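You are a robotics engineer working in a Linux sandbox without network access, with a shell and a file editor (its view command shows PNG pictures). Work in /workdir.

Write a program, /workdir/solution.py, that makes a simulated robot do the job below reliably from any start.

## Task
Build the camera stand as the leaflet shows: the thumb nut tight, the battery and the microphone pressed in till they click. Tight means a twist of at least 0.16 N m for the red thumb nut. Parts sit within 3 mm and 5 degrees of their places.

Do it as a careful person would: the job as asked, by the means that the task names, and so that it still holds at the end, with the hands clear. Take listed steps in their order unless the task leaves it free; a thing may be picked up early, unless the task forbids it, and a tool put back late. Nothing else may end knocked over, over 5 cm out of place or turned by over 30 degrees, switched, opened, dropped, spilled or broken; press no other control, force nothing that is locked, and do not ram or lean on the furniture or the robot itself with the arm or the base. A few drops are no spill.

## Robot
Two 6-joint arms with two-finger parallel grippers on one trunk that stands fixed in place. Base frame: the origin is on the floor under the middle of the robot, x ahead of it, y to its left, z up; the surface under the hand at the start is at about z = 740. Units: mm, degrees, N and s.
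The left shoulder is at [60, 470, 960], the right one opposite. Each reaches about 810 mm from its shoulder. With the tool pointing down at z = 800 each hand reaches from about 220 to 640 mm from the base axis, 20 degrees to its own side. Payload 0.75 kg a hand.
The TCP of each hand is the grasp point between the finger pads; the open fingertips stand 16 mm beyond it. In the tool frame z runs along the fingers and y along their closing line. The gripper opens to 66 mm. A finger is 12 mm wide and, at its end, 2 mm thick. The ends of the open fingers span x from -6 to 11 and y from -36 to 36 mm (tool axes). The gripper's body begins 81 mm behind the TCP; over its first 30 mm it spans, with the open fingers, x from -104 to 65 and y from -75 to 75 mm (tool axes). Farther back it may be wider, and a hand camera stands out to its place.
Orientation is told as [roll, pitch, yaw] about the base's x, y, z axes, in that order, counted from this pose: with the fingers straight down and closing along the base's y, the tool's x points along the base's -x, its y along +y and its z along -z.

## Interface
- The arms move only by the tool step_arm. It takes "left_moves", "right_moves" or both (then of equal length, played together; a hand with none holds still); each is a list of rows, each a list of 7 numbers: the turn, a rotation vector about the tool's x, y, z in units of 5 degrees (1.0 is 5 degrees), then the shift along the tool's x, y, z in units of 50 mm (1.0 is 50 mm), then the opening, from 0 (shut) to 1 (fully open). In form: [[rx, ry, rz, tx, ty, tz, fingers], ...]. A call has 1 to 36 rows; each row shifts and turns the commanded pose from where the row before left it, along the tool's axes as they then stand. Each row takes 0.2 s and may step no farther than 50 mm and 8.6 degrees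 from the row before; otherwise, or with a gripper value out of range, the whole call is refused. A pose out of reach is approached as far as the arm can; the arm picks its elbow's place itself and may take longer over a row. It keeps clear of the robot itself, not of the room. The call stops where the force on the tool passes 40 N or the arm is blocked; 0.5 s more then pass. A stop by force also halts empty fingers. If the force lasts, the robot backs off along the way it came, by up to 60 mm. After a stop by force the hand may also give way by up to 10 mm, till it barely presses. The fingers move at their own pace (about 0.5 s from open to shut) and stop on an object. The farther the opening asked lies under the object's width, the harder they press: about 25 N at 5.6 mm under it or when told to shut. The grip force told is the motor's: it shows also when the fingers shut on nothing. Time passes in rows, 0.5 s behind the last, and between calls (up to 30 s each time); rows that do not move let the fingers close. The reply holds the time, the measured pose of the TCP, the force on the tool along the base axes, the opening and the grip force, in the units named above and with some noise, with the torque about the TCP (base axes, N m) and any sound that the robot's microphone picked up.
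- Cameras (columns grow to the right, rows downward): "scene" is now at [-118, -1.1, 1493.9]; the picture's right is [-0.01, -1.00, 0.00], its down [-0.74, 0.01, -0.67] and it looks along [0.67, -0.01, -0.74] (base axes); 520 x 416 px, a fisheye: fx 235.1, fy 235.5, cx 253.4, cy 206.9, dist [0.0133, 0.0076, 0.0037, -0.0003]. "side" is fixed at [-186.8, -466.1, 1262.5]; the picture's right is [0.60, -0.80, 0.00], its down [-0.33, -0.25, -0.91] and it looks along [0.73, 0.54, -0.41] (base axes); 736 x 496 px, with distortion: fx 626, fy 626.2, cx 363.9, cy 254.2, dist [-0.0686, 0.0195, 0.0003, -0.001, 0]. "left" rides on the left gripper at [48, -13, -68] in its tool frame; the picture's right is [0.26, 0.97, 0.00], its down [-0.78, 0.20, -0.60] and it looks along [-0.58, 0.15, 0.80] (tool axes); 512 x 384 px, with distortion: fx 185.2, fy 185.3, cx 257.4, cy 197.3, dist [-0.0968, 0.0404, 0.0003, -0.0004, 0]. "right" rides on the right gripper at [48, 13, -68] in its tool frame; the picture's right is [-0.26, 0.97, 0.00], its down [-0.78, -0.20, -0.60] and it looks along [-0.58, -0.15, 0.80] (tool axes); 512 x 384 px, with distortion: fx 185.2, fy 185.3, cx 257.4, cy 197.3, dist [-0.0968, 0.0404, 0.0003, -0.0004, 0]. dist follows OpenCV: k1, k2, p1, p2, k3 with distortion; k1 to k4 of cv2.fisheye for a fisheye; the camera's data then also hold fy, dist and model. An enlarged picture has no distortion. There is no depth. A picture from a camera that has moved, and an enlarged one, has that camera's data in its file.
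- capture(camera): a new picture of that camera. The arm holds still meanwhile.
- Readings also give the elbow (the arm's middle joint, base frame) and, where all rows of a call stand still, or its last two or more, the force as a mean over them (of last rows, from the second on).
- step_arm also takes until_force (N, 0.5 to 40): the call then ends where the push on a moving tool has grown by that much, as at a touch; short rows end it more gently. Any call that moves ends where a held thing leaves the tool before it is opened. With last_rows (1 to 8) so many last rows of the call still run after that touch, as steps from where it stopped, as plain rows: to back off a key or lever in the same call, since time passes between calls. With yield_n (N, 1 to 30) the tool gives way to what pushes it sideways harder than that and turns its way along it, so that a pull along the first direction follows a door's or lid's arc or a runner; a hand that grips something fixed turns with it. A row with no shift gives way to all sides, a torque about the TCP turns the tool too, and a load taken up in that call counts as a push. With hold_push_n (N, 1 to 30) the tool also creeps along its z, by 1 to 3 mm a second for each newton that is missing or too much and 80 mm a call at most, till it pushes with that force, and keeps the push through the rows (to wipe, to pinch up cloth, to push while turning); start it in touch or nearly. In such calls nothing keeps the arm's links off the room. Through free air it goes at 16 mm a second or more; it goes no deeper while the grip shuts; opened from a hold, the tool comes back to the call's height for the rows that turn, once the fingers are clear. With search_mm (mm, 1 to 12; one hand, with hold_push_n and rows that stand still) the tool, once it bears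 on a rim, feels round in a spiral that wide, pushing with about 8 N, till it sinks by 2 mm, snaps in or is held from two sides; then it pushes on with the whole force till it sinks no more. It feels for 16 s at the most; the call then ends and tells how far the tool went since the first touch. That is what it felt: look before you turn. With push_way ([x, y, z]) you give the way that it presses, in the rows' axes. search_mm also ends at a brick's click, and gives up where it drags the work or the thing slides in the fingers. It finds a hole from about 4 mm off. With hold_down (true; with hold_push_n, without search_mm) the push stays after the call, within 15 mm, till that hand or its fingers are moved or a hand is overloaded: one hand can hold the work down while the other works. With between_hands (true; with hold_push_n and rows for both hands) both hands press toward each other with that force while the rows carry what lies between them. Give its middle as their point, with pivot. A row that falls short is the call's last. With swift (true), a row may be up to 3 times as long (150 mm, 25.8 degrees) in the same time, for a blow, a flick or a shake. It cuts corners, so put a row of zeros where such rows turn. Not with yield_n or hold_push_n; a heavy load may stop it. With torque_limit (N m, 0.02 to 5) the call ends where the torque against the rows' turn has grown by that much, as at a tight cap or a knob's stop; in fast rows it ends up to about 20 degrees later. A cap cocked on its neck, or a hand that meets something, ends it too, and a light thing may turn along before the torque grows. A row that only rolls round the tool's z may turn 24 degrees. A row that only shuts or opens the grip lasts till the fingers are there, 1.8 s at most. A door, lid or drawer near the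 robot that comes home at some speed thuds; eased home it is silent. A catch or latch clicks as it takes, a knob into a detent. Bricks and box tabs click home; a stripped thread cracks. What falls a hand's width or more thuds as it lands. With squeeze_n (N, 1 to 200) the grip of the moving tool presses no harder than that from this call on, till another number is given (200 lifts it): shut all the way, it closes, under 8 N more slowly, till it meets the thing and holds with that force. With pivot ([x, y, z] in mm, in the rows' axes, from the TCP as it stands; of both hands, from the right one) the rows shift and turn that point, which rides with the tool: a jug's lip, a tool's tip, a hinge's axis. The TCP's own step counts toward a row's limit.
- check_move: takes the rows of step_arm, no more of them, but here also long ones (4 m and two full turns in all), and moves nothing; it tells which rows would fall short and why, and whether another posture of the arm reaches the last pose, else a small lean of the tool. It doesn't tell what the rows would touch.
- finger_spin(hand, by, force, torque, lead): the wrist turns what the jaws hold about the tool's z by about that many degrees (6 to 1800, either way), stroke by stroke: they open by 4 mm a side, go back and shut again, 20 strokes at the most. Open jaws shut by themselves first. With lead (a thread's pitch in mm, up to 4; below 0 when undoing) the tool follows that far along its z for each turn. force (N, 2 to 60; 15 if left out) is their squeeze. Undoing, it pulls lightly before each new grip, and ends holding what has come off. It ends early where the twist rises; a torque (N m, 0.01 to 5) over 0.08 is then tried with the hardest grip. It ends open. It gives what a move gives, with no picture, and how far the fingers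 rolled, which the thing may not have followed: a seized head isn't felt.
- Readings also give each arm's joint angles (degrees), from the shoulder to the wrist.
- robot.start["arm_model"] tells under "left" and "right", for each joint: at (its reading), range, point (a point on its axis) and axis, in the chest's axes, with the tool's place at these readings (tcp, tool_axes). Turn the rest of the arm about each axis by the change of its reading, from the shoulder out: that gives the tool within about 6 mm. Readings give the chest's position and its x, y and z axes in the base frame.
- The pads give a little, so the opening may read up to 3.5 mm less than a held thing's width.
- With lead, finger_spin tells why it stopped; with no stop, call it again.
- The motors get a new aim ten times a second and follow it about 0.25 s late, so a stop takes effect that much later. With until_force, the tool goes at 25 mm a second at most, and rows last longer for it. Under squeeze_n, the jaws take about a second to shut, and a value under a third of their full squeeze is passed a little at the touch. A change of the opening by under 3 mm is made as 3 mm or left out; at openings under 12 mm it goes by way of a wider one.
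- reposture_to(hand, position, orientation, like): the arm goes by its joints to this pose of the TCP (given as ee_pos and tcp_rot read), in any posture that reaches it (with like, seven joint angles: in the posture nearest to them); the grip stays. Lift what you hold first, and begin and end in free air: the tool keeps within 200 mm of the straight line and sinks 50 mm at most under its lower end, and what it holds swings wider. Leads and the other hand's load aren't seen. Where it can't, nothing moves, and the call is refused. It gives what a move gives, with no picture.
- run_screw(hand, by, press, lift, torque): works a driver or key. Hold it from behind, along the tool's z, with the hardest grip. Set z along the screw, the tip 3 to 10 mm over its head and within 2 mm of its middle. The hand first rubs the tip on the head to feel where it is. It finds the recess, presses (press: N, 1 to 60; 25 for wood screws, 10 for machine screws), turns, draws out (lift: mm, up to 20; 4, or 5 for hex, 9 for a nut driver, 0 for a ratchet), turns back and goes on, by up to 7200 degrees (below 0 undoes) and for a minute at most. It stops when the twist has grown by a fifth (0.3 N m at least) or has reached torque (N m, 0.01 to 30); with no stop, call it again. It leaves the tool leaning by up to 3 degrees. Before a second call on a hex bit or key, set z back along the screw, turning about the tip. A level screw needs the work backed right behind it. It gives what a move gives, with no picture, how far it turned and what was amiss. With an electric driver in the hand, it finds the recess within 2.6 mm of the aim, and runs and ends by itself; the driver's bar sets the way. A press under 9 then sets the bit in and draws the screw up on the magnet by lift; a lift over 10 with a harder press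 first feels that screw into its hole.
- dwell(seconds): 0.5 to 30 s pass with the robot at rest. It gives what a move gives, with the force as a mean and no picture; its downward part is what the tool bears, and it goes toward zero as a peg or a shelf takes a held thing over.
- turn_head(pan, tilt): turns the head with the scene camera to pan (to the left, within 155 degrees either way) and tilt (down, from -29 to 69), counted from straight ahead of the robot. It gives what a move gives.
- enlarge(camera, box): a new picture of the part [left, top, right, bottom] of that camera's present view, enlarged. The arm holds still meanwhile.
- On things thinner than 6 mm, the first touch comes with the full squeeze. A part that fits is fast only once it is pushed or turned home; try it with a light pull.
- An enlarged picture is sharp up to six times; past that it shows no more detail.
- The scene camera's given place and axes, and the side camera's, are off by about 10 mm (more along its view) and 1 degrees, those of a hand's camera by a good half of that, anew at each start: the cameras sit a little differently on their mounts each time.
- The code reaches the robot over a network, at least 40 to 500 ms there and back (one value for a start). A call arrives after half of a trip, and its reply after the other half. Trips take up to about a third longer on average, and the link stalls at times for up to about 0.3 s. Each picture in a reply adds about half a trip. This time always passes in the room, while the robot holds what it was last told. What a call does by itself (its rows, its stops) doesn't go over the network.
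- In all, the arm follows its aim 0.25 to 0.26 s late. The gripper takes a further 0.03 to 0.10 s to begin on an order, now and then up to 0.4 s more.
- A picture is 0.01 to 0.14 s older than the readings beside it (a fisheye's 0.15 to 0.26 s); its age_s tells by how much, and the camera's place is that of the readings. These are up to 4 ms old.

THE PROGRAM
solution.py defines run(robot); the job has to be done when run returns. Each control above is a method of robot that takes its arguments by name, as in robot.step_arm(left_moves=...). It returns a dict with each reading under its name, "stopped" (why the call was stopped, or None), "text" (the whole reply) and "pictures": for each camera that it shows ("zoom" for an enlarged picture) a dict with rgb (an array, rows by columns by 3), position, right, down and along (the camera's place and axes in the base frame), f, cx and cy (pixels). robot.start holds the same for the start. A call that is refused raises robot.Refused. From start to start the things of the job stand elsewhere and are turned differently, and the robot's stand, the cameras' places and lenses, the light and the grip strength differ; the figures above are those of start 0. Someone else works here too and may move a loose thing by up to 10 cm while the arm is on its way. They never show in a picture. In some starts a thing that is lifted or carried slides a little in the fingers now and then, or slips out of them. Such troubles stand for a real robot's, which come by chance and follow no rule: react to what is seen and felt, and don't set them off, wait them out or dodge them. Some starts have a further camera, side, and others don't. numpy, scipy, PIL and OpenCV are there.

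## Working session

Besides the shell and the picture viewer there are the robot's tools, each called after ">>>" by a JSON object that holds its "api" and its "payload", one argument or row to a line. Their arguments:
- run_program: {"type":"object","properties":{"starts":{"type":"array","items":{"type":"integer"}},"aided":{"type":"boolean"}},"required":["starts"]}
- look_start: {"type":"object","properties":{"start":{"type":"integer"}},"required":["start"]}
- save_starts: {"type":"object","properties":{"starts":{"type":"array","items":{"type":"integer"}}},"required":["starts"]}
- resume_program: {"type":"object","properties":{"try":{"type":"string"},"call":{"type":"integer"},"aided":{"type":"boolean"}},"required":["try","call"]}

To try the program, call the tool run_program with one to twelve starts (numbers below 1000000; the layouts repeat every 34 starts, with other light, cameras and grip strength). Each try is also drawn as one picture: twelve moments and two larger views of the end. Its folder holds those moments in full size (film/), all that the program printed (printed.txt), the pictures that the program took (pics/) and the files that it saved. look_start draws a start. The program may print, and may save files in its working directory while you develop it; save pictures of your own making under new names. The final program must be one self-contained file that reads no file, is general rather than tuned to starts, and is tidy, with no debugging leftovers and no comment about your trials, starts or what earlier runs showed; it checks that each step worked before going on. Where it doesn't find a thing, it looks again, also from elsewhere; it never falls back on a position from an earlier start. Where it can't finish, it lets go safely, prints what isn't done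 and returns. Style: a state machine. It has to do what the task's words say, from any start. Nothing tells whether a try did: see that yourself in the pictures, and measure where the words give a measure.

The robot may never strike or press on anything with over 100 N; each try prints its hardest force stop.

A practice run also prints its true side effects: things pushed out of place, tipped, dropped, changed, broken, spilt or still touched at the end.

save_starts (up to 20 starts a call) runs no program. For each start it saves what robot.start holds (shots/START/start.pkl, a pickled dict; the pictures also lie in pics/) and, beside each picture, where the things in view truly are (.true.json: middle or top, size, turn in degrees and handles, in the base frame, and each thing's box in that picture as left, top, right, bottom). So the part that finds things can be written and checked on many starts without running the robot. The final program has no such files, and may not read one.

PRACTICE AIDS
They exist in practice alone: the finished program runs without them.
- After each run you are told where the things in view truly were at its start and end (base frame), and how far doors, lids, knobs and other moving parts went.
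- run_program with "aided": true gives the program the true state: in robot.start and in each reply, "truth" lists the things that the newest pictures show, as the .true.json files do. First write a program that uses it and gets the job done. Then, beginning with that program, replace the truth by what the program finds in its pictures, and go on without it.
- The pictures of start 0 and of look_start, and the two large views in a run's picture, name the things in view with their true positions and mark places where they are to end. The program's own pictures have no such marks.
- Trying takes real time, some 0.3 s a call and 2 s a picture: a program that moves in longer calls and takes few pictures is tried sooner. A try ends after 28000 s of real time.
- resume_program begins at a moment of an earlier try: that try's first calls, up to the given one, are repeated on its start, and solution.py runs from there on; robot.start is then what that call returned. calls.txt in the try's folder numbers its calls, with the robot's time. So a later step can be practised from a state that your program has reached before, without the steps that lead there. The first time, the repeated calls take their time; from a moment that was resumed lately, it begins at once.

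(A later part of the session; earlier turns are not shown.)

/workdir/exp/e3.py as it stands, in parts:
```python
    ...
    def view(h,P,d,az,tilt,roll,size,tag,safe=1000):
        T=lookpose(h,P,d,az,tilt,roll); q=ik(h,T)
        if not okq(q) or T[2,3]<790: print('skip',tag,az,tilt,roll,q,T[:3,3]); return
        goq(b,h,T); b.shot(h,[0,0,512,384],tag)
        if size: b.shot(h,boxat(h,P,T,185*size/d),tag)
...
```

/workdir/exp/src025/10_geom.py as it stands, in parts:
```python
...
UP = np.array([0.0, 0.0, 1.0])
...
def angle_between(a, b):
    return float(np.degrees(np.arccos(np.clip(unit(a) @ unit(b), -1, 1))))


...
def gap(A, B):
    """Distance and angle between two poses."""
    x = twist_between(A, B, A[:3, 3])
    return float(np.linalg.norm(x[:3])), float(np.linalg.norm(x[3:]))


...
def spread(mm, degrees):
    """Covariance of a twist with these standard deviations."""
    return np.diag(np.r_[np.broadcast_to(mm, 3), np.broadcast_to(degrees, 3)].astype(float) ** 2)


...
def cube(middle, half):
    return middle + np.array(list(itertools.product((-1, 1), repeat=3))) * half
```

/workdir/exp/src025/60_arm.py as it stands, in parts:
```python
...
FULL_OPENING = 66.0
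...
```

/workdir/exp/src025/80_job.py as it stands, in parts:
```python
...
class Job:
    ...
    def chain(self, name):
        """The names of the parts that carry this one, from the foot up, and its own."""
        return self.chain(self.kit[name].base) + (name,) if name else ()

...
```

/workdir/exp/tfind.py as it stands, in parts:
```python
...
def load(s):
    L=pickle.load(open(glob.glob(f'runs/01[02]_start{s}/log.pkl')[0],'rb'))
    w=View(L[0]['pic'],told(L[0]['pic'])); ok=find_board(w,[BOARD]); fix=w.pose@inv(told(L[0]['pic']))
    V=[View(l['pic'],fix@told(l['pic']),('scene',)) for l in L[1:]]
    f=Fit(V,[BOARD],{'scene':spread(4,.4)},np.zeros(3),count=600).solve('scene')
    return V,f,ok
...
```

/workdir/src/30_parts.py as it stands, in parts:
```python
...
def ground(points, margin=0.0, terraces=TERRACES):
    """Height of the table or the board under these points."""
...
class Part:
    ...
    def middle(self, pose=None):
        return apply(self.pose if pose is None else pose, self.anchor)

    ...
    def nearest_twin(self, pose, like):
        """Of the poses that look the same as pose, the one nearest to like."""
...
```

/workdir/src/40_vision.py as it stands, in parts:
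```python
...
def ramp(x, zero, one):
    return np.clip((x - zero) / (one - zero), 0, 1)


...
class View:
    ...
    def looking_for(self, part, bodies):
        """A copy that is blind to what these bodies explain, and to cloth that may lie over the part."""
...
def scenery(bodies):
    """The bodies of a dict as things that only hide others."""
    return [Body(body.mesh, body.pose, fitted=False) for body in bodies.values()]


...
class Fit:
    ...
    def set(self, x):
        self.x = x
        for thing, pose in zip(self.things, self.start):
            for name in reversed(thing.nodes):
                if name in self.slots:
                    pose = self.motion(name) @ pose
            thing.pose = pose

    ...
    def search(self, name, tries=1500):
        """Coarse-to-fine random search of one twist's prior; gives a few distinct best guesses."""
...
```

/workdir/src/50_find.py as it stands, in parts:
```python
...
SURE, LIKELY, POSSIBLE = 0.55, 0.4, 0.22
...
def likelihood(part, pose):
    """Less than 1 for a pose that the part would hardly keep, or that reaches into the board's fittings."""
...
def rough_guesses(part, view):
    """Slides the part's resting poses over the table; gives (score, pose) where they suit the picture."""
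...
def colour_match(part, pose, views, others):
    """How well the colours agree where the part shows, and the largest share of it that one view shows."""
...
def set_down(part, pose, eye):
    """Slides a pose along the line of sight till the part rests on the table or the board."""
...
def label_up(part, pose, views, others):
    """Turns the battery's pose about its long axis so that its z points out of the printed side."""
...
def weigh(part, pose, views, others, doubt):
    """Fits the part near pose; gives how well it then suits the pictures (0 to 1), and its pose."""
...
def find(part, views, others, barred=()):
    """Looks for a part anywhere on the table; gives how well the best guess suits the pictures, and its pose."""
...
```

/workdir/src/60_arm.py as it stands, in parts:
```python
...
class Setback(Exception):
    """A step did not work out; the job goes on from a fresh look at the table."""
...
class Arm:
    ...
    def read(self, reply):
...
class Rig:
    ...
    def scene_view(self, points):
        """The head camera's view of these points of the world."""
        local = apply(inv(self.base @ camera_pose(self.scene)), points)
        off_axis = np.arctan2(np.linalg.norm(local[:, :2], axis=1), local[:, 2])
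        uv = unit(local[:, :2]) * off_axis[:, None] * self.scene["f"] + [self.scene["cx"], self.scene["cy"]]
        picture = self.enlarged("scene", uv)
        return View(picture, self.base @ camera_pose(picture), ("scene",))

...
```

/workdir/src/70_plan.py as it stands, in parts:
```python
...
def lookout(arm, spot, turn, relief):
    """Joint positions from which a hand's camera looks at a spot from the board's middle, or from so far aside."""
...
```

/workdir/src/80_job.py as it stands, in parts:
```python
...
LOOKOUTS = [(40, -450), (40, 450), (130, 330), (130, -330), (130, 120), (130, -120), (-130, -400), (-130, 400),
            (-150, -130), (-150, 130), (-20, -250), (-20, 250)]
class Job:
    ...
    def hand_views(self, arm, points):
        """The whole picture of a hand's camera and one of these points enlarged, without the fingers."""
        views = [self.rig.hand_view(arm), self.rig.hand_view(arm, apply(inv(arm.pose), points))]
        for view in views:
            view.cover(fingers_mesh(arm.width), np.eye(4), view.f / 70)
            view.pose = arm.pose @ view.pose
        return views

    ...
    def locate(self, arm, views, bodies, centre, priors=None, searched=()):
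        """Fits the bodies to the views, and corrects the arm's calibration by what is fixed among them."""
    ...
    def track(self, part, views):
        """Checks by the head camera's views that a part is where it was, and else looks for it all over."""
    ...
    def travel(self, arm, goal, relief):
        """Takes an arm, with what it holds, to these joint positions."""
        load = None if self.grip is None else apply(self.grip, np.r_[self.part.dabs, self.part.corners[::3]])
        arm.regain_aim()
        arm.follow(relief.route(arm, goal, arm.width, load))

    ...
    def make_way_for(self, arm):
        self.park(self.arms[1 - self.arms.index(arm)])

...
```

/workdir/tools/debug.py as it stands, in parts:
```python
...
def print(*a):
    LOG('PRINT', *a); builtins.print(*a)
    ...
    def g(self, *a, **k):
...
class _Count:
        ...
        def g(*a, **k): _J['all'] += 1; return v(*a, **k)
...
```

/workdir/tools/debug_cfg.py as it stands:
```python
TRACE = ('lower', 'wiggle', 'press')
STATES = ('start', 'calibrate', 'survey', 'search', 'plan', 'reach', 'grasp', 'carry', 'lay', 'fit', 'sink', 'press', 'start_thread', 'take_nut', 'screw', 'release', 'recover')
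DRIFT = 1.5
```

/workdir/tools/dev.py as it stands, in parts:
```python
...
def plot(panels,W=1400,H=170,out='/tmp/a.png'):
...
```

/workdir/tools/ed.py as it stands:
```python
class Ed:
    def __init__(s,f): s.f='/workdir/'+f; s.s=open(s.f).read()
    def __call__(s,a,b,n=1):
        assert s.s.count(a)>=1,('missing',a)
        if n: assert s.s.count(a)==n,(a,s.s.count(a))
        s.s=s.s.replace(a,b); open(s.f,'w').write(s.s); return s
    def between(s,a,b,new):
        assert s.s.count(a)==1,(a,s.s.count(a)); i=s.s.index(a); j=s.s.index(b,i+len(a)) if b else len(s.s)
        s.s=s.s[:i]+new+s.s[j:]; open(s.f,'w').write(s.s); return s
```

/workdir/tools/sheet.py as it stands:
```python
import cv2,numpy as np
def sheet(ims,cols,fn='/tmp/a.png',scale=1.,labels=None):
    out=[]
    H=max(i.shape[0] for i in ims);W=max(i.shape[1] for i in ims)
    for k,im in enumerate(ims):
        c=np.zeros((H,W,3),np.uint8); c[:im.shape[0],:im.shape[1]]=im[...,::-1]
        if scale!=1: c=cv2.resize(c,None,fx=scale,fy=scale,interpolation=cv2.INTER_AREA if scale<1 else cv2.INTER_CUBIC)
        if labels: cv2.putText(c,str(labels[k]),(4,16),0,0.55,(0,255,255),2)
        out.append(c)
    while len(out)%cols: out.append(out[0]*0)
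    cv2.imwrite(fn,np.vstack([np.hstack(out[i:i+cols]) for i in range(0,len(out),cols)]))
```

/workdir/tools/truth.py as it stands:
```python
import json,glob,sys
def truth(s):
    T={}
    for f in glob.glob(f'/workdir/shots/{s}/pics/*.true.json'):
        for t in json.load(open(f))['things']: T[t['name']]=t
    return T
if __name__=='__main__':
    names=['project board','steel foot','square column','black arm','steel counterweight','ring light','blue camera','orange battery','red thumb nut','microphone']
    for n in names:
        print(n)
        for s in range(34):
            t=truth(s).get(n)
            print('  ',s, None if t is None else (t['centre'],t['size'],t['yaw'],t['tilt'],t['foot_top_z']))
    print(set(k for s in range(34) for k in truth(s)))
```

```bash
cd /workdir && export OMP_NUM_THREADS=1 && python3 - <<'E'
exec(open('tools/ed.py').read())
e=Ed('src/50_find.py')
e('''    return ramp(inside, 0.5, 0.2) * (1 - 0.15 * ramp(lean, 12, 40) - 0.3 * ramp(lean, 60, 75) * part.round)
''','''    unpropped = ramp(lean, 3, 8) * (np.ptp(ground(points)) == 0)
    return ramp(inside, 0.5, 0.2) * (1 - 0.2 * max(ramp(lean, 12, 60), unpropped) - 0.3 * part.round * ramp(lean, 60, 75))
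''')
e.between('def find(part, views, others',None,'''def find(part, views, others, barred=()):
    """Looks for a part anywhere on the table; gives how well the best guess suits the pictures, and its pose."""
    def attempt(guess):
        turn, results = min(10.0, 400 / part.radius), []
        for lean in (turn, 1.0)[:1 + (likelihood(part, guess) == 1)]:
            score, pose = weigh(part, guess, views, others, spread((4, 4, 3), (lean, lean, turn)))
            if views[0].nodes == ("scene",):
                pose = set_down(part, pose, views[0].pose[:3, 3])
            results.append((score * likelihood(part, pose), pose))
        return best_of(results)

    guesses = sorted((g for view in views for g in rough_guesses(part, view)), key=lambda g: -g[0])
    tried, (score, pose) = [], (0.0, None)
    for promise, guess in guesses:
        if len(tried) >= (8 if score > SURE else 30) or promise < (0.5 if score > SURE else 0.3) * guesses[0][0]:
            break
        near = [p for p in tried if np.linalg.norm(part.middle(p) - part.middle(guess)) < 20]
        alike = any(gap(part.nearest_twin(guess, p), p)[1] < 25 and gap(guess, p)[0] < 10 for p in near)
        if len(near) < 7 and not alike and all(np.linalg.norm(part.middle(guess) - spot) > 25 for spot in barred):
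            tried.append(guess)
            score, pose = best_of([(score, pose), attempt(guess)])
    if pose is not None:
        score, pose = best_of([(score, pose), attempt(pose)])
        pose = label_up(part, pose, views, others) if part.name == "battery" else pose
    return score, pose


''')
e('def find(part, views, others, barred','def best_of(results):\n    return max(results, key=lambda result: result[0])\n\n\ndef find(part, views, others, barred')
e("score[np.linalg.norm(here[good] - here[good[best]], axis=1) < 30] = 0","score[np.linalg.norm(here[good] - here[good[best]], axis=1) < (12 if part.round else 30)] = 0")
e("range(8 if part.round and up[2] == 1 else 3)","range(12 if part.round and up[2] == 1 else 3)")
e("# Scores of a part's fit: one that leaves no doubt, one that is likely right, one that is worth a try.\nSURE, LIKELY, POSSIBLE = 0.55, 0.4, 0.22","# Scores of a part's fit: one that leaves no doubt, one that is likely right, one that is worth a try.\nSURE, LIKELY, POSSIBLE = 0.55, 0.4, 0.2")
e=Ed('src/80_job.py')
e("CERTAIN = 0.42\n","")
e.between("    def track(self","    # ------------------------------------------------------------ ways of moving",'''    def track(self, part, views):
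        """Checks by the head camera's views that a part is where it was, and else looks for it all over."""
        others = scenery(self.bodies(part))
        views, score = [view.looking_for(part, others) for view in views], 0.0
        if part.pose is not None:
            score = weigh(part, part.pose, views, others, spread(2, 3))[0]
            if score > LIKELY or colour_match(part, part.pose, views, others)[1] < 0.5:
                return
        better, pose = find(part, views, others, self.barred[part])
        if POSSIBLE < better < SURE:
            close = self.rig.scene_view(cube(part.middle(pose), part.radius + 30)).looking_for(part, others)
            better, pose = best_of([(0.9 * better, pose), find(part, [close], others, self.barred[part])])
        if not (part.seated or part.threaded):
            if better > max(score + 0.1, POSSIBLE, 0.3 - 0.05 * self.searches[part]):
                part.pose = pose
        elif better > max(SURE, score + 0.25) and np.linalg.norm(part.middle(pose) - part.middle()) > 8:
            print(f"The {part.name} has come off.")
            part.pose, part.threaded = pose, False
            for other in self.parts:
                other.seated &= part not in other.chain()

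''')
e("        self.tries = dict.fromkeys(self.parts, 0)\n","        self.tries, self.searches = dict.fromkeys(self.parts, 0), dict.fromkeys(self.parts, 0)\n")
e("part.pose is None and not self.tries[part])","part.pose is None and not self.searches[part])")
e.between("    def search(self):","    # ------------------------------------------------------------ states: moving",'''    def search(self):
        """Looks for a part with the hands' cameras; each search looks from other sides and is less choosy."""
        part, relief, earlier = self.part, self.relief(), self.searches[self.part]
        self.tries[part] += 1
        self.searches[part] += 1
        for x, y in LOOKOUTS if part.pose is None else [part.middle()[:2]] + LOOKOUTS:
            arm = self.arms[0 if y > 0 else 1]
            q = lookout(arm, np.array([x, y, 15.0]), (0, 50, -50)[earlier % 3], relief)
            if q is None:
                continue
            self.make_way_for(arm)
            arm.opening = FULL_OPENING
            self.travel(arm, q, relief)
            views, bodies = self.hand_views(arm, cube((x, y, 15), (90, 90, 15))), self.bodies(part)
            self.locate(arm, views, bodies, np.array([x, y, 15.0]))
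            others = scenery(bodies)
            score, pose = find(part, [views[1].looking_for(part, others)], others, self.barred[part])
            if score > max(0.45 - 0.05 * earlier, 0.3):
                part.pose = pose
                return self.survey
        del self.barred[part][:-2 + 2 * (earlier % 3 == 2) or None]
        raise Setback(f"the {part.name} is not to be seen")

''')
e("        del self.barred[part][:-2 + 2 * (earlier % 3 == 2) or None]\n","        del self.barred[part][:1]\n")
e('''        score, pose = max((weigh(part, pose, views, scenery(bodies), spread(1.5, 1.5)) for pose in guesses),
                          key=lambda result: result[0])
''','''        score, pose = best_of(weigh(part, pose, views, scenery(bodies), spread(1.5, 1.5)) for pose in guesses)
''')
e=Ed('src/40_vision.py')
e("self.set(max(results, key=lambda result: result[0])[1])","self.set(best_of(results)[1])")
e=Ed('src/50_find.py')
e('def best_of(results):\n    return max(results, key=lambda result: result[0])\n\n\n','')
e=Ed('src/40_vision.py')
e("def ramp(x, zero, one):",'def best_of(results):\n    """Of pairs of a score and something else, the one with the highest score."""\n    return max(results, key=lambda result: result[0])\n\n\ndef ramp(x, zero, one):')
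E
time (python3 exp/bench.py /tmp/b1.pkl exp/bench/L{02,05,08,11}.pkl & python3 exp/bench.py /tmp/b2.pkl exp/bench/L{13,23,18,17}.pkl; wait)
```

```text
L02 | rin 0.76 | arm 0.67 | cam 0.46 | bat 0.69 | thu 0.71 | mic 0.50 | cou 0.58
L13 | rin 0.91 | arm 0.61 | cam 0.58 | bat 0.77 | thu 0.68 | mic 0.58 | cou 0.39
L23 | rin 0.81 | arm 0.59 | cam 0.65 | bat 0.74 | thu 0.77 | mic 0.51 | cou 0.32 e14!
L05 | rin 0.79 | arm 0.73 | cam 0.46 | bat 0.67 | thu 0.89 | mic 0.44 | cou 0.75
L18 | rin 0.89 | arm 0.67 | cam 0.61 | bat 0.82 | thu 0.75 | mic 0.66 | cou 0.84
L08 | rin 0.92 | arm 0.73 | cam 0.70 | bat 0.74 | thu 0.25 t15/0 | mic 0.56 | cou 0.76
L17 | rin 0.82 | arm 0.75 | cam 0.56 | bat 0.71 | thu 0.79 | mic 0.63 | cou 0.86
L11 | rin 0.93 | arm 0.62 | cam 0.65 | bat 0.71 | thu 0.65 | mic 0.56 | cou 0.65
real	2m34.651s
user	5m3.383s
sys	0m1.182s
```

```bash
cd /workdir && export OMP_NUM_THREADS=1 && cat > /tmp/t8.py <<'E'
exec(open('/workdir/tools/dev.py').read())
P=[]
for run in sys.argv[1:]:
    R=pickle.load(open(f'runs/{run}/raw.pkl','rb')); n=np.array([r['n'] for r in R]); tt=np.array([r['to_turn'] for r in R])
    M=np.array([r['M'] for r in R]); Z=np.array([r['told'][:3,2] for r in R]); tilt=angle_between(Z[-1],-UP)
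    roll=-(M*Z).sum(1)/np.abs(Z[:,2]); 
    k=np.arange(len(R))>=len(R)-110
    print(run,'tilt %.0f'%tilt,'strokes',n.max(),'calls',len(R),'to_turn end %.0f'%tt[-1],'last stroke calls',(n==n.max()).sum())
    P.append([np.clip(M[k,2],-.2,.5),np.clip(roll[k],-.2,.5),np.r_[0,np.diff(n[k])]*.1-.2])
plot(P,H=150)
E
python3 /tmp/t8.py 026_start{0,1,2,3,9,20}
```

```text
026_start0 tilt 42 strokes 19 calls 181 to_turn end -23 last stroke calls 40
026_start1 tilt 4 strokes 13 calls 166 to_turn end -2 last stroke calls 74
026_start2 tilt 27 strokes 16 calls 174 to_turn end -15 last stroke calls 29
026_start3 tilt 1 strokes 8 calls 153 to_turn end 1 last stroke calls 43
026_start9 tilt 2 strokes 8 calls 168 to_turn end -4 last stroke calls 61
026_start20 tilt 1 strokes 8 calls 147 to_turn end 3 last stroke calls 60
```

View /tmp/a.png

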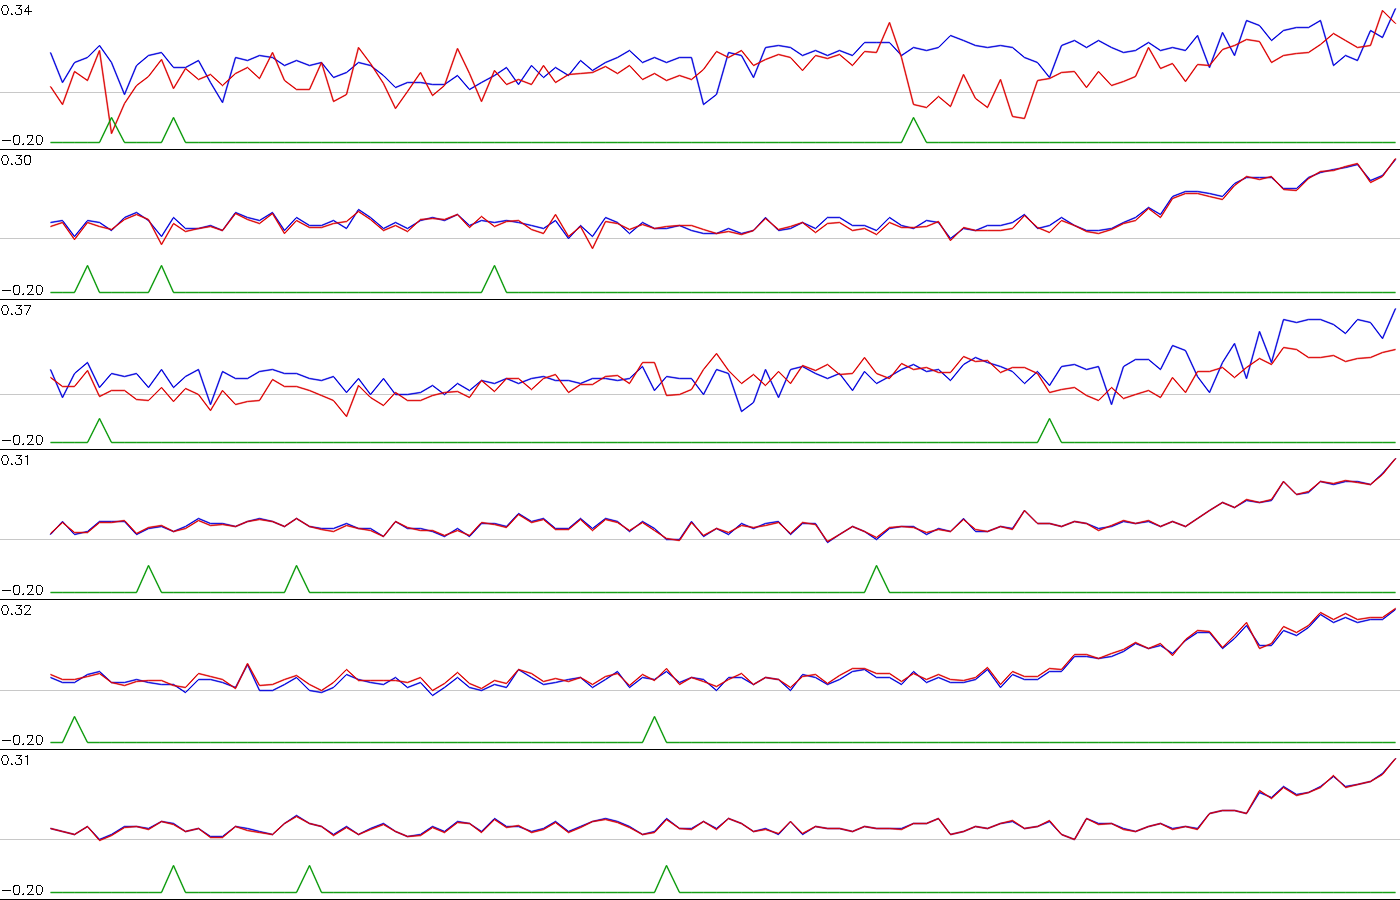

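```bash
cd /workdir && ls && wc -l src/*.py && cat build.sh && cat src/80_job.py
```

```text
build.sh
exp
pics
runs
shots
solution.py
src
start0
tools
    15 src/00_head.py
   119 src/10_geom.py
   123 src/20_mesh.py
   185 src/30_parts.py
   348 src/40_vision.py
   182 src/50_find.py
   341 src/60_arm.py
   385 src/70_plan.py
   573 src/80_job.py
  2271 total
#!/bin/bash
# usage: build.sh -> final;   build.sh dev [STOP_AT] [MAX_TRIES] [state.pkl to resume from] [extra.py] -> with the development wrapper
cd /workdir
cat src/*.py > solution.py
if [ "$1" = dev ]; then
cat $5 /dev/null >> solution.py
cat >> solution.py <<X
STOP_AT = "$2"; MAX_TRIES = ${3:-99}; RESUME = "$( [ -n "$4" ] && base64 -w0 $4)"
$(cat tools/debug_cfg.py)
X
cat tools/debug.py >> solution.py
fi
python3 -c "exec(open('solution.py').read())" && rm -f log.txt && wc -l solution.py
# ---------------------------------------------------------------- the job

PARKED = np.array([-45.0, -26, 115, 0, 88, 0])
TRIES, SETBACKS = 16, 80
EASIEST_FIRST = "column", "ring light", "arm", "camera", "battery", "thumb nut", "microphone", "counterweight"
HOVER = 3.5
# The nut: its pitch, the length of its thread and the last stretch of it (degrees), and the twist that it gets.
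PITCH, THREAD, CAREFUL_FROM, TIGHT = 1.25, 2160.0, 150.0, 0.25
ROLL_STIFFNESS = np.radians(STIFFNESS[5])
# Where, beside the measured seat, a part is tried again when it does not go in.
HOPS = [(0, 0)] * 3 + [r * rot_z(a)[:2, 0] for r, n in ((1.4, 4), (2.6, 7)) for a in np.arange(n) * 360 / n]
# Places that a hand looks at when the head camera does not find a part.
LOOKOUTS = [(40, -450), (40, 450), (130, 330), (130, -330), (130, 120), (130, -120), (-130, -400), (-130, 400),
            (-150, -130), (-150, 130), (-20, -250), (-20, 250)]


class Job:
    """The state machine. Each state is a method that does one step and names the next."""

    def __init__(self, robot):
        self.rig = Rig(robot)
        self.arms = self.rig.arms
        self.kit = make_kit()
        self.parts = list(self.kit.values())
        self.planner = Planner(self.parts, self.arms)
        self.barred = {part: [] for part in self.parts}
        self.tries, self.searches = dict.fromkeys(self.parts, 0), dict.fromkeys(self.parts, 0)
        self.foot = self.parts[0]
        self.foot.pose, self.foot.seated = self.foot.seat, True
        self.part = self.move = self.grip = None
        self.setbacks, self.to_turn = 0, THREAD

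    def run(self):
        state = self.start
        while state:
            try:
                state = state()
            except (Setback, np.linalg.LinAlgError) as setback:
                print(f"Setback: {setback}.")
                self.setbacks += 1
                state = self.recover if self.setbacks < SETBACKS + 5 else None
        for part in self.parts:
            if not part.seated:
                print(f"Not done: the {part.name} is not fitted.")

    # ------------------------------------------------------------ what is where

    def things(self, *but):
        """The poses of the parts that have been found, by part."""
        return {part: part.pose for part in self.parts if part.pose is not None and part not in but}

    def relief(self, *but):
        return Relief(self.things(*but), self.move.room if self.move else ROOM)

    def bodies(self, *but):
        """The board and the parts; in a fit, those of the stand move with what carries them."""
        return {None: BOARD, **{part: Body(part.mesh, pose, part.chain() if part.seated else (), part.seated)
                                for part, pose in self.things(*but).items()}}

    def stand_play(self, centre):
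        return {part: carried(part.play, part.pose, centre) for part in self.parts if part.seated}

    def hand_views(self, arm, points):
        """The whole picture of a hand's camera and one of these points enlarged, without the fingers."""
        views = [self.rig.hand_view(arm), self.rig.hand_view(arm, apply(inv(arm.pose), points))]
        for view in views:
            view.cover(fingers_mesh(arm.width), np.eye(4), view.f / 70)
            view.pose = arm.pose @ view.pose
        return views

    def views_at_stand(self, arm, pose):
        """What the hand's camera and the head's show of the part at a pose, and of what it goes on."""
        focus = np.r_[apply(pose, self.part.corners), cube(pose[:3, 3] - 10 * UP, 22)]
        scene = self.rig.scene_view(np.r_[focus, cube(pose[:3, 3], 45)])
        scene.cover(gripper_mesh(arm.width), arm.pose, scene.f / 300)
        return self.hand_views(arm, focus) + [scene]

    def locate(self, arm, views, bodies, centre, priors=None, searched=()):
        """Fits the bodies to the views, and corrects the arm's calibration by what is fixed among them."""
        H, doubt = arm.calibration.forecast(arm.q, centre)
        priors = {"hand": doubt, "scene": spread(0.5, 0.1), **self.stand_play(centre), **(priors or {})}
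        fit = Fit(views, list(bodies.values()), priors, centre).solve("hand", *searched)
        if fit.matched(BOARD)[0] > 0.3 or fit.matched()[0] > 0.4:
            arm.calibration.learn(H, doubt, *fit.found("hand"))
        return fit

    def look_at_held(self):
        """Measures how the part sits in the jaws; gives the pose that it is to take."""
        arm, part, final = self.move.arm, self.part, self.move.final
        pose = arm.pose @ self.grip
        views = self.views_at_stand(arm, pose) if final else self.hand_views(arm, apply(pose, part.corners))
        slid = twist_between(inv(self.move.grasp), self.grip, PINCH) * [1, 0, 1, 0, 1, 0]
        guess, best = twist(slid, PINCH) @ inv(self.move.grasp), (0.0, None, None)
        for mm, degrees in ((2.5, 4), (7, 15)):
            bodies = self.bodies(part)
            held = bodies[part] = Body(part.mesh, arm.pose @ guess, ("hand", "grip"))
            doubt = spread((mm, 0.8, mm), (part.sway, degrees, 0.8))
            priors = {"grip": carried(doubt, arm.pose @ shift(*PINCH), pose[:3, 3])}
            fit = self.locate(arm, views, bodies, pose[:3, 3], priors, ("grip",) + part.chain()[1:-1] * final)
            if fit.matched(held)[0] > best[0]:
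                target = bodies[part.base].pose @ part.seat if final else self.move.target
                best = fit.matched(held)[0], inv(arm.pose) @ held.pose, target
            if best[0] > 0.5:
                break
        if best[0] < 0.25:
            raise Setback(f"the {part.name} is not seen in the jaws")
        self.grip = best[1]
        return part.nearest_twin(best[2], self.move.target)

    def look_closely(self, arm, doubt):
        """Measures the part with a hand's camera; tells whether it is about where it was taken to be."""
        part, bodies = self.part, self.bodies(self.part)
        views = self.hand_views(arm, cube(part.middle(), min(part.radius, 70) + 10))
        self.locate(arm, views, bodies, part.middle())
        others = scenery(bodies)
        views = [view.looking_for(part, others) for view in views]
        score, pose = weigh(part, part.pose, views, others, doubt)
        flat = laid_flat(part, pose if score > 0.3 else part.pose, views[0].pose[:3, 3])
        if flat is not None:
            H, hand = arm.calibration.forecast(arm.q, part.middle(flat))
            body = Body(part.mesh, flat, ("part",))
            priors = {"hand": hand, "part": spread((3, 3, 0.3), (0.4, 0.4, 5))}
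            fit = Fit(views, [body] + others, priors, part.middle(flat)).solve("part")
            flat_score = weigh(part, body.pose, views, others, spread(0.1, 0.1))[0]
            if flat_score > max(0.3, 0.85 * score):
                arm.calibration.learn(H, hand, *fit.found("hand"))
                score, pose = flat_score, body.pose
        if score > 0.3:
            part.pose = part.nearest_twin(pose, part.pose)
        return score > 0.3 or colour_match(part, part.pose, views, others)[1] < 0.3

    def look_at_seat(self, arm):
        """Measures the part where it was let go on the stand; gives its pose relative to its seat."""
        part, bodies = self.part, self.bodies()
        views = self.views_at_stand(arm, part.pose)
        self.locate(arm, views, bodies, part.pose[:3, 3], searched=part.chain()[1:-1])
        seat = part.nearest_twin(bodies[part.base].pose @ part.seat, part.pose)
        del bodies[part]
        guesses = seat, part.pose, seat @ shift(z=(inv(seat) @ part.pose)[2, 3])
        score, pose = best_of(weigh(part, pose, views, scenery(bodies), spread(1.5, 1.5)) for pose in guesses)
        if score < 0.25:
            raise Setback(f"the {part.name} is not seen in its place")
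        part.pose = part.nearest_twin(pose, part.pose)
        return inv(seat) @ part.nearest_twin(pose, seat)

    def track(self, part, views):
        """Checks by the head camera's views that a part is where it was, and else looks for it all over."""
        others = scenery(self.bodies(part))
        views, score = [view.looking_for(part, others) for view in views], 0.0
        if part.pose is not None:
            score = weigh(part, part.pose, views, others, spread(2, 3))[0]
            if score > LIKELY or colour_match(part, part.pose, views, others)[1] < 0.5:
                return
        better, pose = find(part, views, others, self.barred[part])
        if POSSIBLE < better < SURE:
            close = self.rig.scene_view(cube(part.middle(pose), part.radius + 30)).looking_for(part, others)
            better, pose = best_of([(0.9 * better, pose), find(part, [close], others, self.barred[part])])
        if not (part.seated or part.threaded):
            if better > max(score + 0.1, POSSIBLE, 0.3 - 0.05 * self.searches[part]):
                part.pose = pose
        elif better > max(SURE, score + 0.25) and np.linalg.norm(part.middle(pose) - part.middle()) > 8:
            print(f"The {part.name} has come off.")
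            part.pose, part.threaded = pose, False
            for other in self.parts:
                other.seated &= part not in other.chain()

    # ------------------------------------------------------------ ways of moving

    def travel(self, arm, goal, relief):
        """Takes an arm, with what it holds, to these joint positions."""
        load = None if self.grip is None else apply(self.grip, np.r_[self.part.dabs, self.part.corners[::3]])
        arm.regain_aim()
        arm.follow(relief.route(arm, goal, arm.width, load))

    def park(self, arm):
        if not arm.parked:
            self.travel(arm, PARKED, self.relief())
            arm.lose_aim()
            arm.parked = True

    def make_way_for(self, arm):
        self.park(self.arms[1 - self.arms.index(arm)])

    def holding(self):
        return self.grip is not None and self.move.width - 5 < self.move.arm.width < self.move.width + 2.5

    def check_hold(self):
        if not self.holding():
            raise Setback(f"the jaws do not hold the {self.part.name}")

    def opening(self, tool):
        """How wide the jaws can be round the part, at this pose of the tool."""
        play = self.relief(self.part).play(tool[None], self.move.width)[0]
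        return min(self.move.width + max(play, PLAYS[0]), FULL_OPENING)

    def let_go(self, arm):
        """Opens the jaws and draws them back."""
        arm.ease()
        arm.grip(max(arm.width + 4, self.opening(arm.pose)))
        self.grip = None
        arm.line(arm.pose @ shift(z=-BACK_OFF))

    def height(self, target):
        """How far the held part is above a pose."""
        return (inv(target) @ self.move.arm.pose @ self.grip)[2, 3]

    def tool_for(self, target, height):
        return target @ shift(z=height) @ inv(self.grip)

    def bring(self, target, height, slack=1.0):
        """Brings the held part to a height above a pose."""
        self.move.arm.move(self.tool_for(target, height), self.grip[:3, 3], slack)

    def lower(self, target, touch):
        """Lowers the held part till it is held up; till the first touch it is steered toward the target."""
        arm, tip = self.move.arm, self.grip[:3, 3]
        aim, height, lag = arm.rest, self.height(target), 0.0
        while lag < 6 and height > -3:
            down, lead = arm.downward(tip)
            pace = 1.5 if abs(height - touch) < 5 else 2.5
            aim = aim + pace * down
            if height > touch + 0.7:
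                aim += 0.6 * arm.steer(arm.error(self.tool_for(target, height), tip), tip)
            arm.command([aim + lead] * 2)
            height, before = self.height(target), height
            lag = max(0.0, lag + pace - 0.2 - (before - height))
        return height

    def wiggle(self, target, force):
        """Rubs and twists the held part a little with the wrist, while pressing on it."""
        arm, tip = self.move.arm, self.grip[:3, 3]
        down, lead = arm.downward(tip)
        aim = arm.at_ease(arm.q) + 2 * down + lead + arm.strain(-force * UP, tip)
        aim += arm.steer(arm.error(self.tool_for(target, self.height(target)), tip), tip)
        rubs = [arm.steer([1.5 * np.cos(a), 1.5 * np.sin(a), 0, 0, 0, 2.5 * np.sin(a / 2)], tip)
                for a in np.arange(1, 13) * np.pi / 3]
        arm.command([aim + rub for rub in rubs] + [aim] * 2)
        return self.height(target)

    def stroke(self, grasp, push, most=340):
        """Turns the nut clockwise as far as the arm can; gives the joints' path, and whether the nut is tight.

        The twist is the torque's rise over what it was at the same point of earlier strokes."""
        arm, part, begin = self.move.arm, self.part, self.part.pose

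        def turned_by(angle):
            return begin @ frame(rot_z(-angle), np.multiply.outer(-angle / 360 * PITCH, UP))

        angles = np.arange(0.0, most, STROKE_STEP)
        free = can_turn(arm, turned_by(angles) @ grasp, self.relief(part))
        angles = angles[:3 + np.argmin(np.r_[free[3:], False])]
        path = arm.joints(turned_by(angles) @ grasp)
        lead = np.clip(np.gradient(path, axis=0) / 0.15, -1, 1) * arm.drag(path)
        aims = arm.at_ease(path) + lead + arm.strain(-push * UP, PINCH, path)
        earlier, angle, rise = np.array(self.move.torques).reshape(-1, 2), 0.0, 0.0
        while angle < angles[-1] and rise < TIGHT:
            careful = self.to_turn < CAREFUL_FROM or rise > 0.15
            step = np.clip((TIGHT + 0.05 - rise) / ROLL_STIFFNESS, 0.7, 2.0) if careful else 30.0
            step = min(step, angles[-1] - angle)
            ticks = angle + step * np.minimum(np.arange(1, step / STROKE_STEP + 2) * STROKE_STEP / step, 1)
            arm.command(np.array([np.interp(ticks, angles, joint) for joint in aims.T]).T)
            angle, self.to_turn = angle + step, self.to_turn - step
            part.pose = turned_by(angle)
            alike = earlier[np.abs(earlier[:, 0] - angle) < 31]
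            usual = np.average(alike[:, 1], weights=32 - np.abs(alike[:, 0] - angle)) if len(alike) else 0.08
            rise = arm.torque[2] - usual
            if rise < 0.15:
                self.move.torques.append((angle, arm.torque[2]))
        return path, rise >= TIGHT

    # ------------------------------------------------------------ states: getting to know the table

    def start(self):
        """Clears the head camera's view and finds the board."""
        for arm in self.arms:
            arm.regain_aim()
            arm.follow(np.linspace(arm.q, PARKED, 30), speed=35)
            arm.parked = True
        self.rig.face_table()
        for half in (160, 200, 130):
            picture = self.rig.enlarged("scene", np.array([[260 - half, 208], [260 + half, 208]]))
            view = View(picture, camera_pose(picture))
            if find_board(view, list(self.bodies().values())):
                self.rig.base = view.pose @ inv(camera_pose(picture))
                self.table_views(spread(4, 0.4))
                for arm in self.arms:
                    arm.calibration.base = self.rig.base
                self.kit["column"].pose = shift(*COLUMN_HOLDER, MAT)
                return self.calibrate
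        print("The board was not found.")
        return None

    def table_views(self, doubt):
        """Three enlarged views that cover the table; they also correct the head camera's pose."""
        views = [self.rig.scene_view(cube((10, y, 15), (250, 190, 15))) for y in (330, 0, -330)]
        priors = {"scene": doubt, **self.stand_play(np.zeros(3))}
        fit = Fit(views, list(self.bodies().values()), priors, np.zeros(3), count=600).solve("scene")
        self.rig.base = fit.motion("scene") @ self.rig.base
        return views

    def follow_foot(self, views):
        """Brings the stand's pose up to date if its foot has been shifted on the mat."""
        foot, best = self.foot, (0.0, self.foot.pose)
        for mm, degrees in ((2, 1), (12, 8), (45, 12)):
            bodies, prior = self.bodies(), {foot: spread((mm, mm, 0.05), (0.05, 0.05, degrees))}
            score = Fit(views, list(bodies.values()), prior, foot.middle()).solve(foot, foot).matched(bodies[foot])[0]
            if score > best[0] + 0.08:
                best = score, bodies[foot].pose
            if best[0] > 0.55:
                break
        distance, angle = gap(foot.pose, best[1])
        if distance > 1.5 or angle > 0.6:
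            motion = frame(rot_z(log_rot(best[1][:3, :3])[2]), best[1][:3, 3] * [1, 1, 0]) @ inv(foot.pose)
            for part in self.parts:
                if part.seated or part.threaded:
                    part.pose = motion @ part.pose

    def calibrate(self):
        """Each hand looks at its fingertips and at the board from a few poses."""
        relief = self.relief()
        for arm in self.arms:
            arm.opening = 44.0
            looks, tips = [], []
            for x, y, tilt, roll in ((-60, 230, 10, 0), (-50, 130, 30, 50), (-40, 130, 30, -50)):
                spot = np.array([x, -y * arm.side, 170.0])
                way = np.degrees(np.arctan2(*(spot - arm.shoulder)[1::-1]))
                R = rot_z(way) @ rot_y(-tilt) @ np.diag([-1.0, 1, -1]) @ rot_z(roll)
                self.travel(arm, np.clip(arm.joints(frame(R, spot)), *JOINT_RANGE), relief)
                looks.append((arm.q, self.rig.hand_view(arm)))
                tips.append(self.rig.hand_view(arm, cube((3, 0, 2), (20, 45, 20))))
            fit = Fit(tips, [Body(fingertips_mesh(arm.width), np.eye(4))], {"hand": spread(4.5, 0.4)},
                      arm.camera[:3, 3]).solve("hand").solve("hand")
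            arm.mount_error = fit.motion("hand")
            for q, view in looks:
                view.pose = arm.mount_error @ view.pose
                view.cover(fingers_mesh(arm.width), np.eye(4), 3)
                view.pose = arm.calibration.pose(q) @ view.pose
                H, doubt = arm.calibration.forecast(q, view.pose[:3, 3])
                fit = Fit([view], [BOARD, Body(self.foot.mesh, self.foot.pose)], {"hand": doubt}, view.pose[:3, 3],
                          count=500).solve("hand").solve("hand")
                if fit.matched()[0] > 0.35:
                    arm.calibration.learn(H, doubt, *fit.found("hand"))
                arm.calibration.moved(60)
            self.park(arm)
        return self.survey

    def survey(self):
        """With both hands out of the way, checks what is built and finds what is not."""
        for arm in self.arms:
            self.park(arm)
        self.move = None
        views = self.table_views(spread(0.5, 0.1))
        self.follow_foot(views)
        for name in EASIEST_FIRST:
            self.track(self.kit[name], views)
        waiting = [part for part in self.parts if not part.seated]
        if not waiting or self.tries[waiting[0]] >= TRIES or self.setbacks >= SETBACKS:
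            return None
        self.part = next((part for part in waiting if part.pose is None and not self.searches[part]), waiting[0])
        return self.take_nut if self.part.threaded else self.search if self.part.pose is None else self.plan

    def search(self):
        """Looks for a part with the hands' cameras; each search looks from other sides and is less choosy."""
        part, relief, earlier = self.part, self.relief(), self.searches[self.part]
        self.tries[part] += 1
        self.searches[part] += 1
        for x, y in LOOKOUTS if part.pose is None else [part.middle()[:2]] + LOOKOUTS:
            arm = self.arms[0 if y > 0 else 1]
            q = lookout(arm, np.array([x, y, 15.0]), (0, 50, -50)[earlier % 3], relief)
            if q is None:
                continue
            self.make_way_for(arm)
            arm.opening = FULL_OPENING
            self.travel(arm, q, relief)
            views, bodies = self.hand_views(arm, cube((x, y, 15), (90, 90, 15))), self.bodies(part)
            self.locate(arm, views, bodies, np.array([x, y, 15.0]))
            others = scenery(bodies)
            score, pose = find(part, [views[1].looking_for(part, others)], others, self.barred[part])
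            if score > max(0.45 - 0.05 * earlier, 0.3):
                part.pose = pose
                return self.survey
        del self.barred[part][:1]
        raise Setback(f"the {part.name} is not to be seen")

    # ------------------------------------------------------------ states: moving a part

    def plan(self):
        """Chooses the next pick and place; where there is none, the part that is due gets a closer look."""
        self.tries[self.part] += 1
        self.move = self.planner.next_move(self.part, self.things())
        if self.move is None:
            print(f"No hand can bring the {self.part.name} to its place from where it seems to lie.")
            return self.search
        self.part = self.move.part
        self.make_way_for(self.move.arm)
        return self.reach

    def reach(self):
        """Goes to just before the part, and closes in on it by looking from close by."""
        arm, part, planned = self.move.arm, self.part, self.part.pose
        arm.opening = self.opening(part.pose @ self.move.grasp)
        self.travel(arm, arm.joints(part.pose @ self.move.grasp @ shift(z=-BACK_OFF)), self.relief())
        for back, doubt in ((25, spread(5, 6)), (0, spread(1.5, 2))):
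            if not self.look_closely(arm, doubt):
                self.barred[part].append(part.middle())
                part.pose = None
                raise Setback(f"the {part.name} is not where it was")
            distance, angle = gap(planned @ self.move.grasp, part.pose @ self.move.grasp)
            if distance > 20 or angle > 15:
                raise Setback(f"the {part.name} lies otherwise than it seemed")
            arm.move(part.pose @ self.move.grasp @ shift(z=-back), slack=4 if back else 1.5)
        return self.grasp

    def grasp(self):
        arm, part = self.move.arm, self.part
        arm.grip(0)
        self.grip, part.pose = inv(self.move.grasp), None
        self.barred[part].clear()
        self.check_hold()
        arm.line(shift(z=part.rise) @ arm.pose)
        self.check_hold()
        return self.carry

    def carry(self):
        arm, part = self.move.arm, self.part
        above = part.travel + 25 if self.move.final else 40
        self.travel(arm, arm.joints(self.tool_for(self.move.target, above)), self.relief())
        self.check_hold()
        self.move.target = self.look_at_held()
        tool = self.tool_for(self.move.target, 0)
        if self.relief().clearance(tool[None], *gripper_points(round(arm.width)))[0] < -3 \
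                or discomfort(arm.joints(tool)) > 1e3 and discomfort(arm.joints(self.move.target @ self.move.grasp)) < 1:
            raise Setback(f"the {part.name} has slid too far in the jaws")
        return self.fit if self.move.final else self.lay

    def lay(self):
        """Sets the part down on the mat, to take it anew."""
        target = self.move.target
        self.bring(target, 5, slack=3)
        self.lower(target, 0)
        self.part.pose = target
        self.let_go(self.move.arm)
        return self.survey

    def fit(self):
        """Lines the part up over its seat and lowers it in; where it stands on the rim it hops aside."""
        part = self.part
        self.bring(self.move.target, part.travel + 14, slack=3)
        self.rig.clicked = False
        for number, hop in enumerate(HOPS):
            self.bring(shift(*hop) @ self.move.target, part.travel + HOVER, slack=2)
            self.check_hold()
            if number < 3 or number % 4 == 3:
                self.move.target = self.look_at_held()
            target = shift(*hop) @ self.move.target
            self.bring(target, part.travel + HOVER - 0.5)
            height = self.lower(target, part.travel)
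            if height > part.travel - part.entry:
                height = self.wiggle(target, 2)
            if height < part.travel - part.entry:
                self.move.target = target
                return {"click": self.press, "thread": self.start_thread}.get(part.fastening, self.sink)
        raise Setback(f"the {part.name} does not go in")

    def sink(self):
        """Works a part that has entered its seat all the way down."""
        target = self.move.target
        for force in (3, 4, 6, 8):
            if self.height(target) > 1.5 and self.lower(target, np.inf) > 1.5:
                self.wiggle(target, force)
        return self.release

    def press(self):
        """Presses ever harder till the part clicks."""
        arm, tip = self.move.arm, self.grip[:3, 3]
        down, lead = arm.downward(tip)
        aim = arm.at_ease(arm.q) + 3 * down + lead
        for force in range(4, 42, 3):
            arm.command([aim + arm.strain(-force * UP, tip)] * 3)
            if self.rig.clicked:
                arm.command([arm.rest] * 2)
                return self.release
            if np.linalg.norm(arm.force) > 35 or self.height(self.move.target) < -6:
                break
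        arm.ease()
        raise Setback(f"the {self.part.name} does not click")

    def start_thread(self):
        """Gives the nut its first stroke under a light push, and lets it stand on the thread."""
        part, arm = self.part, self.move.arm
        part.pose = self.move.target @ shift(z=self.height(self.move.target))
        self.to_turn = THREAD
        self.stroke(inv(self.grip), push=2.0, most=95)
        part.threaded = self.height(self.move.target) < part.travel - 1
        if not part.threaded:
            raise Setback(f"the {part.name} does not take the thread")
        self.let_go(arm)
        return self.take_nut

    def take_nut(self):
        """Goes to the threaded nut with the grasp that makes the longest strokes."""
        part = self.part
        part.pose = shift(*part.pose[:3, 3])
        self.tries[part] += 1
        self.move = self.planner.strokes(part, self.things())
        arm, part.pose = self.move.arm, self.move.target
        self.make_way_for(arm)
        arm.opening = STROKE_OPENING + 6
        self.travel(arm, arm.joints(part.pose @ self.move.grasp @ shift(z=-BACK_OFF)), self.relief())
        arm.line(part.pose @ self.move.grasp @ shift(z=-20))
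        return self.screw

    def screw(self):
        """Looks how far the nut has come, and gives it about a turn more, stroke by stroke."""
        part, move, arm = self.part, self.move, self.move.arm
        offset = self.look_at_seat(arm)[:3, 3]
        if np.hypot(*offset[:2]) > 4 or offset[2] > part.travel + 2:
            raise Setback(f"the {part.name} is not on its thread")
        self.to_turn = np.clip(self.to_turn, *((offset[2] + np.array([-1.5, 1.0])) * 360 / PITCH))
        move.looks += 1
        if move.looks > 14:
            raise Setback(f"the {part.name} does not get tight")
        begin, enough = frame(move.target[:3, :3], part.pose[:3, 3]), self.to_turn - 360
        while self.to_turn > enough:
            part.pose = begin
            arm.move(begin @ move.grasp, slack=2.5)
            arm.grip(0)
            if arm.width < move.width - 5:
                raise Setback(f"the jaws have missed the {part.name}")
            path, tight = self.stroke(move.grasp, push=5.0)
            if tight:
                return self.release
            arm.ease()
            arm.grip(STROKE_OPENING)
            arm.follow(path[::-1], speed=40)
            begin = frame(begin[:3, :3], part.pose[:3, 3])
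        return self.screw

    def release(self):
        """Lets go of the part and checks that it is in its place."""
        arm, part = self.move.arm, self.part
        if self.grip is not None:
            part.pose = arm.pose @ self.grip
        self.let_go(arm)
        distance, angle = gap(shift(*part.anchor), self.look_at_seat(arm) @ shift(*part.anchor))
        if distance > 3 or angle > 4:
            raise Setback(f"the {part.name} does not sit right")
        part.pose, part.seated = part.place(), True
        return self.survey

    def recover(self):
        """Puts down what is held, or draws the empty hand back, and starts afresh."""
        move, part = self.move, self.part
        if move is None:
            return self.survey
        arm = move.arm
        move.failures += 1
        self.planner.blame(move)
        if self.holding() and not part.threaded and move.failures < 3:
            arm.ease()
            arm.line(shift(z=part.rise) @ arm.pose)
            self.move = self.planner.laying(move, inv(self.grip), self.things(part))
            self.move.failures = move.failures
            return self.carry
        if self.holding() and not part.threaded:
            self.lower(shift(z=-400) @ arm.pose @ self.grip, np.inf)
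        if not arm.parked and move.failures < 5:
            self.let_go(arm)
        return self.survey


def run(robot):
    Job(robot).run()
```

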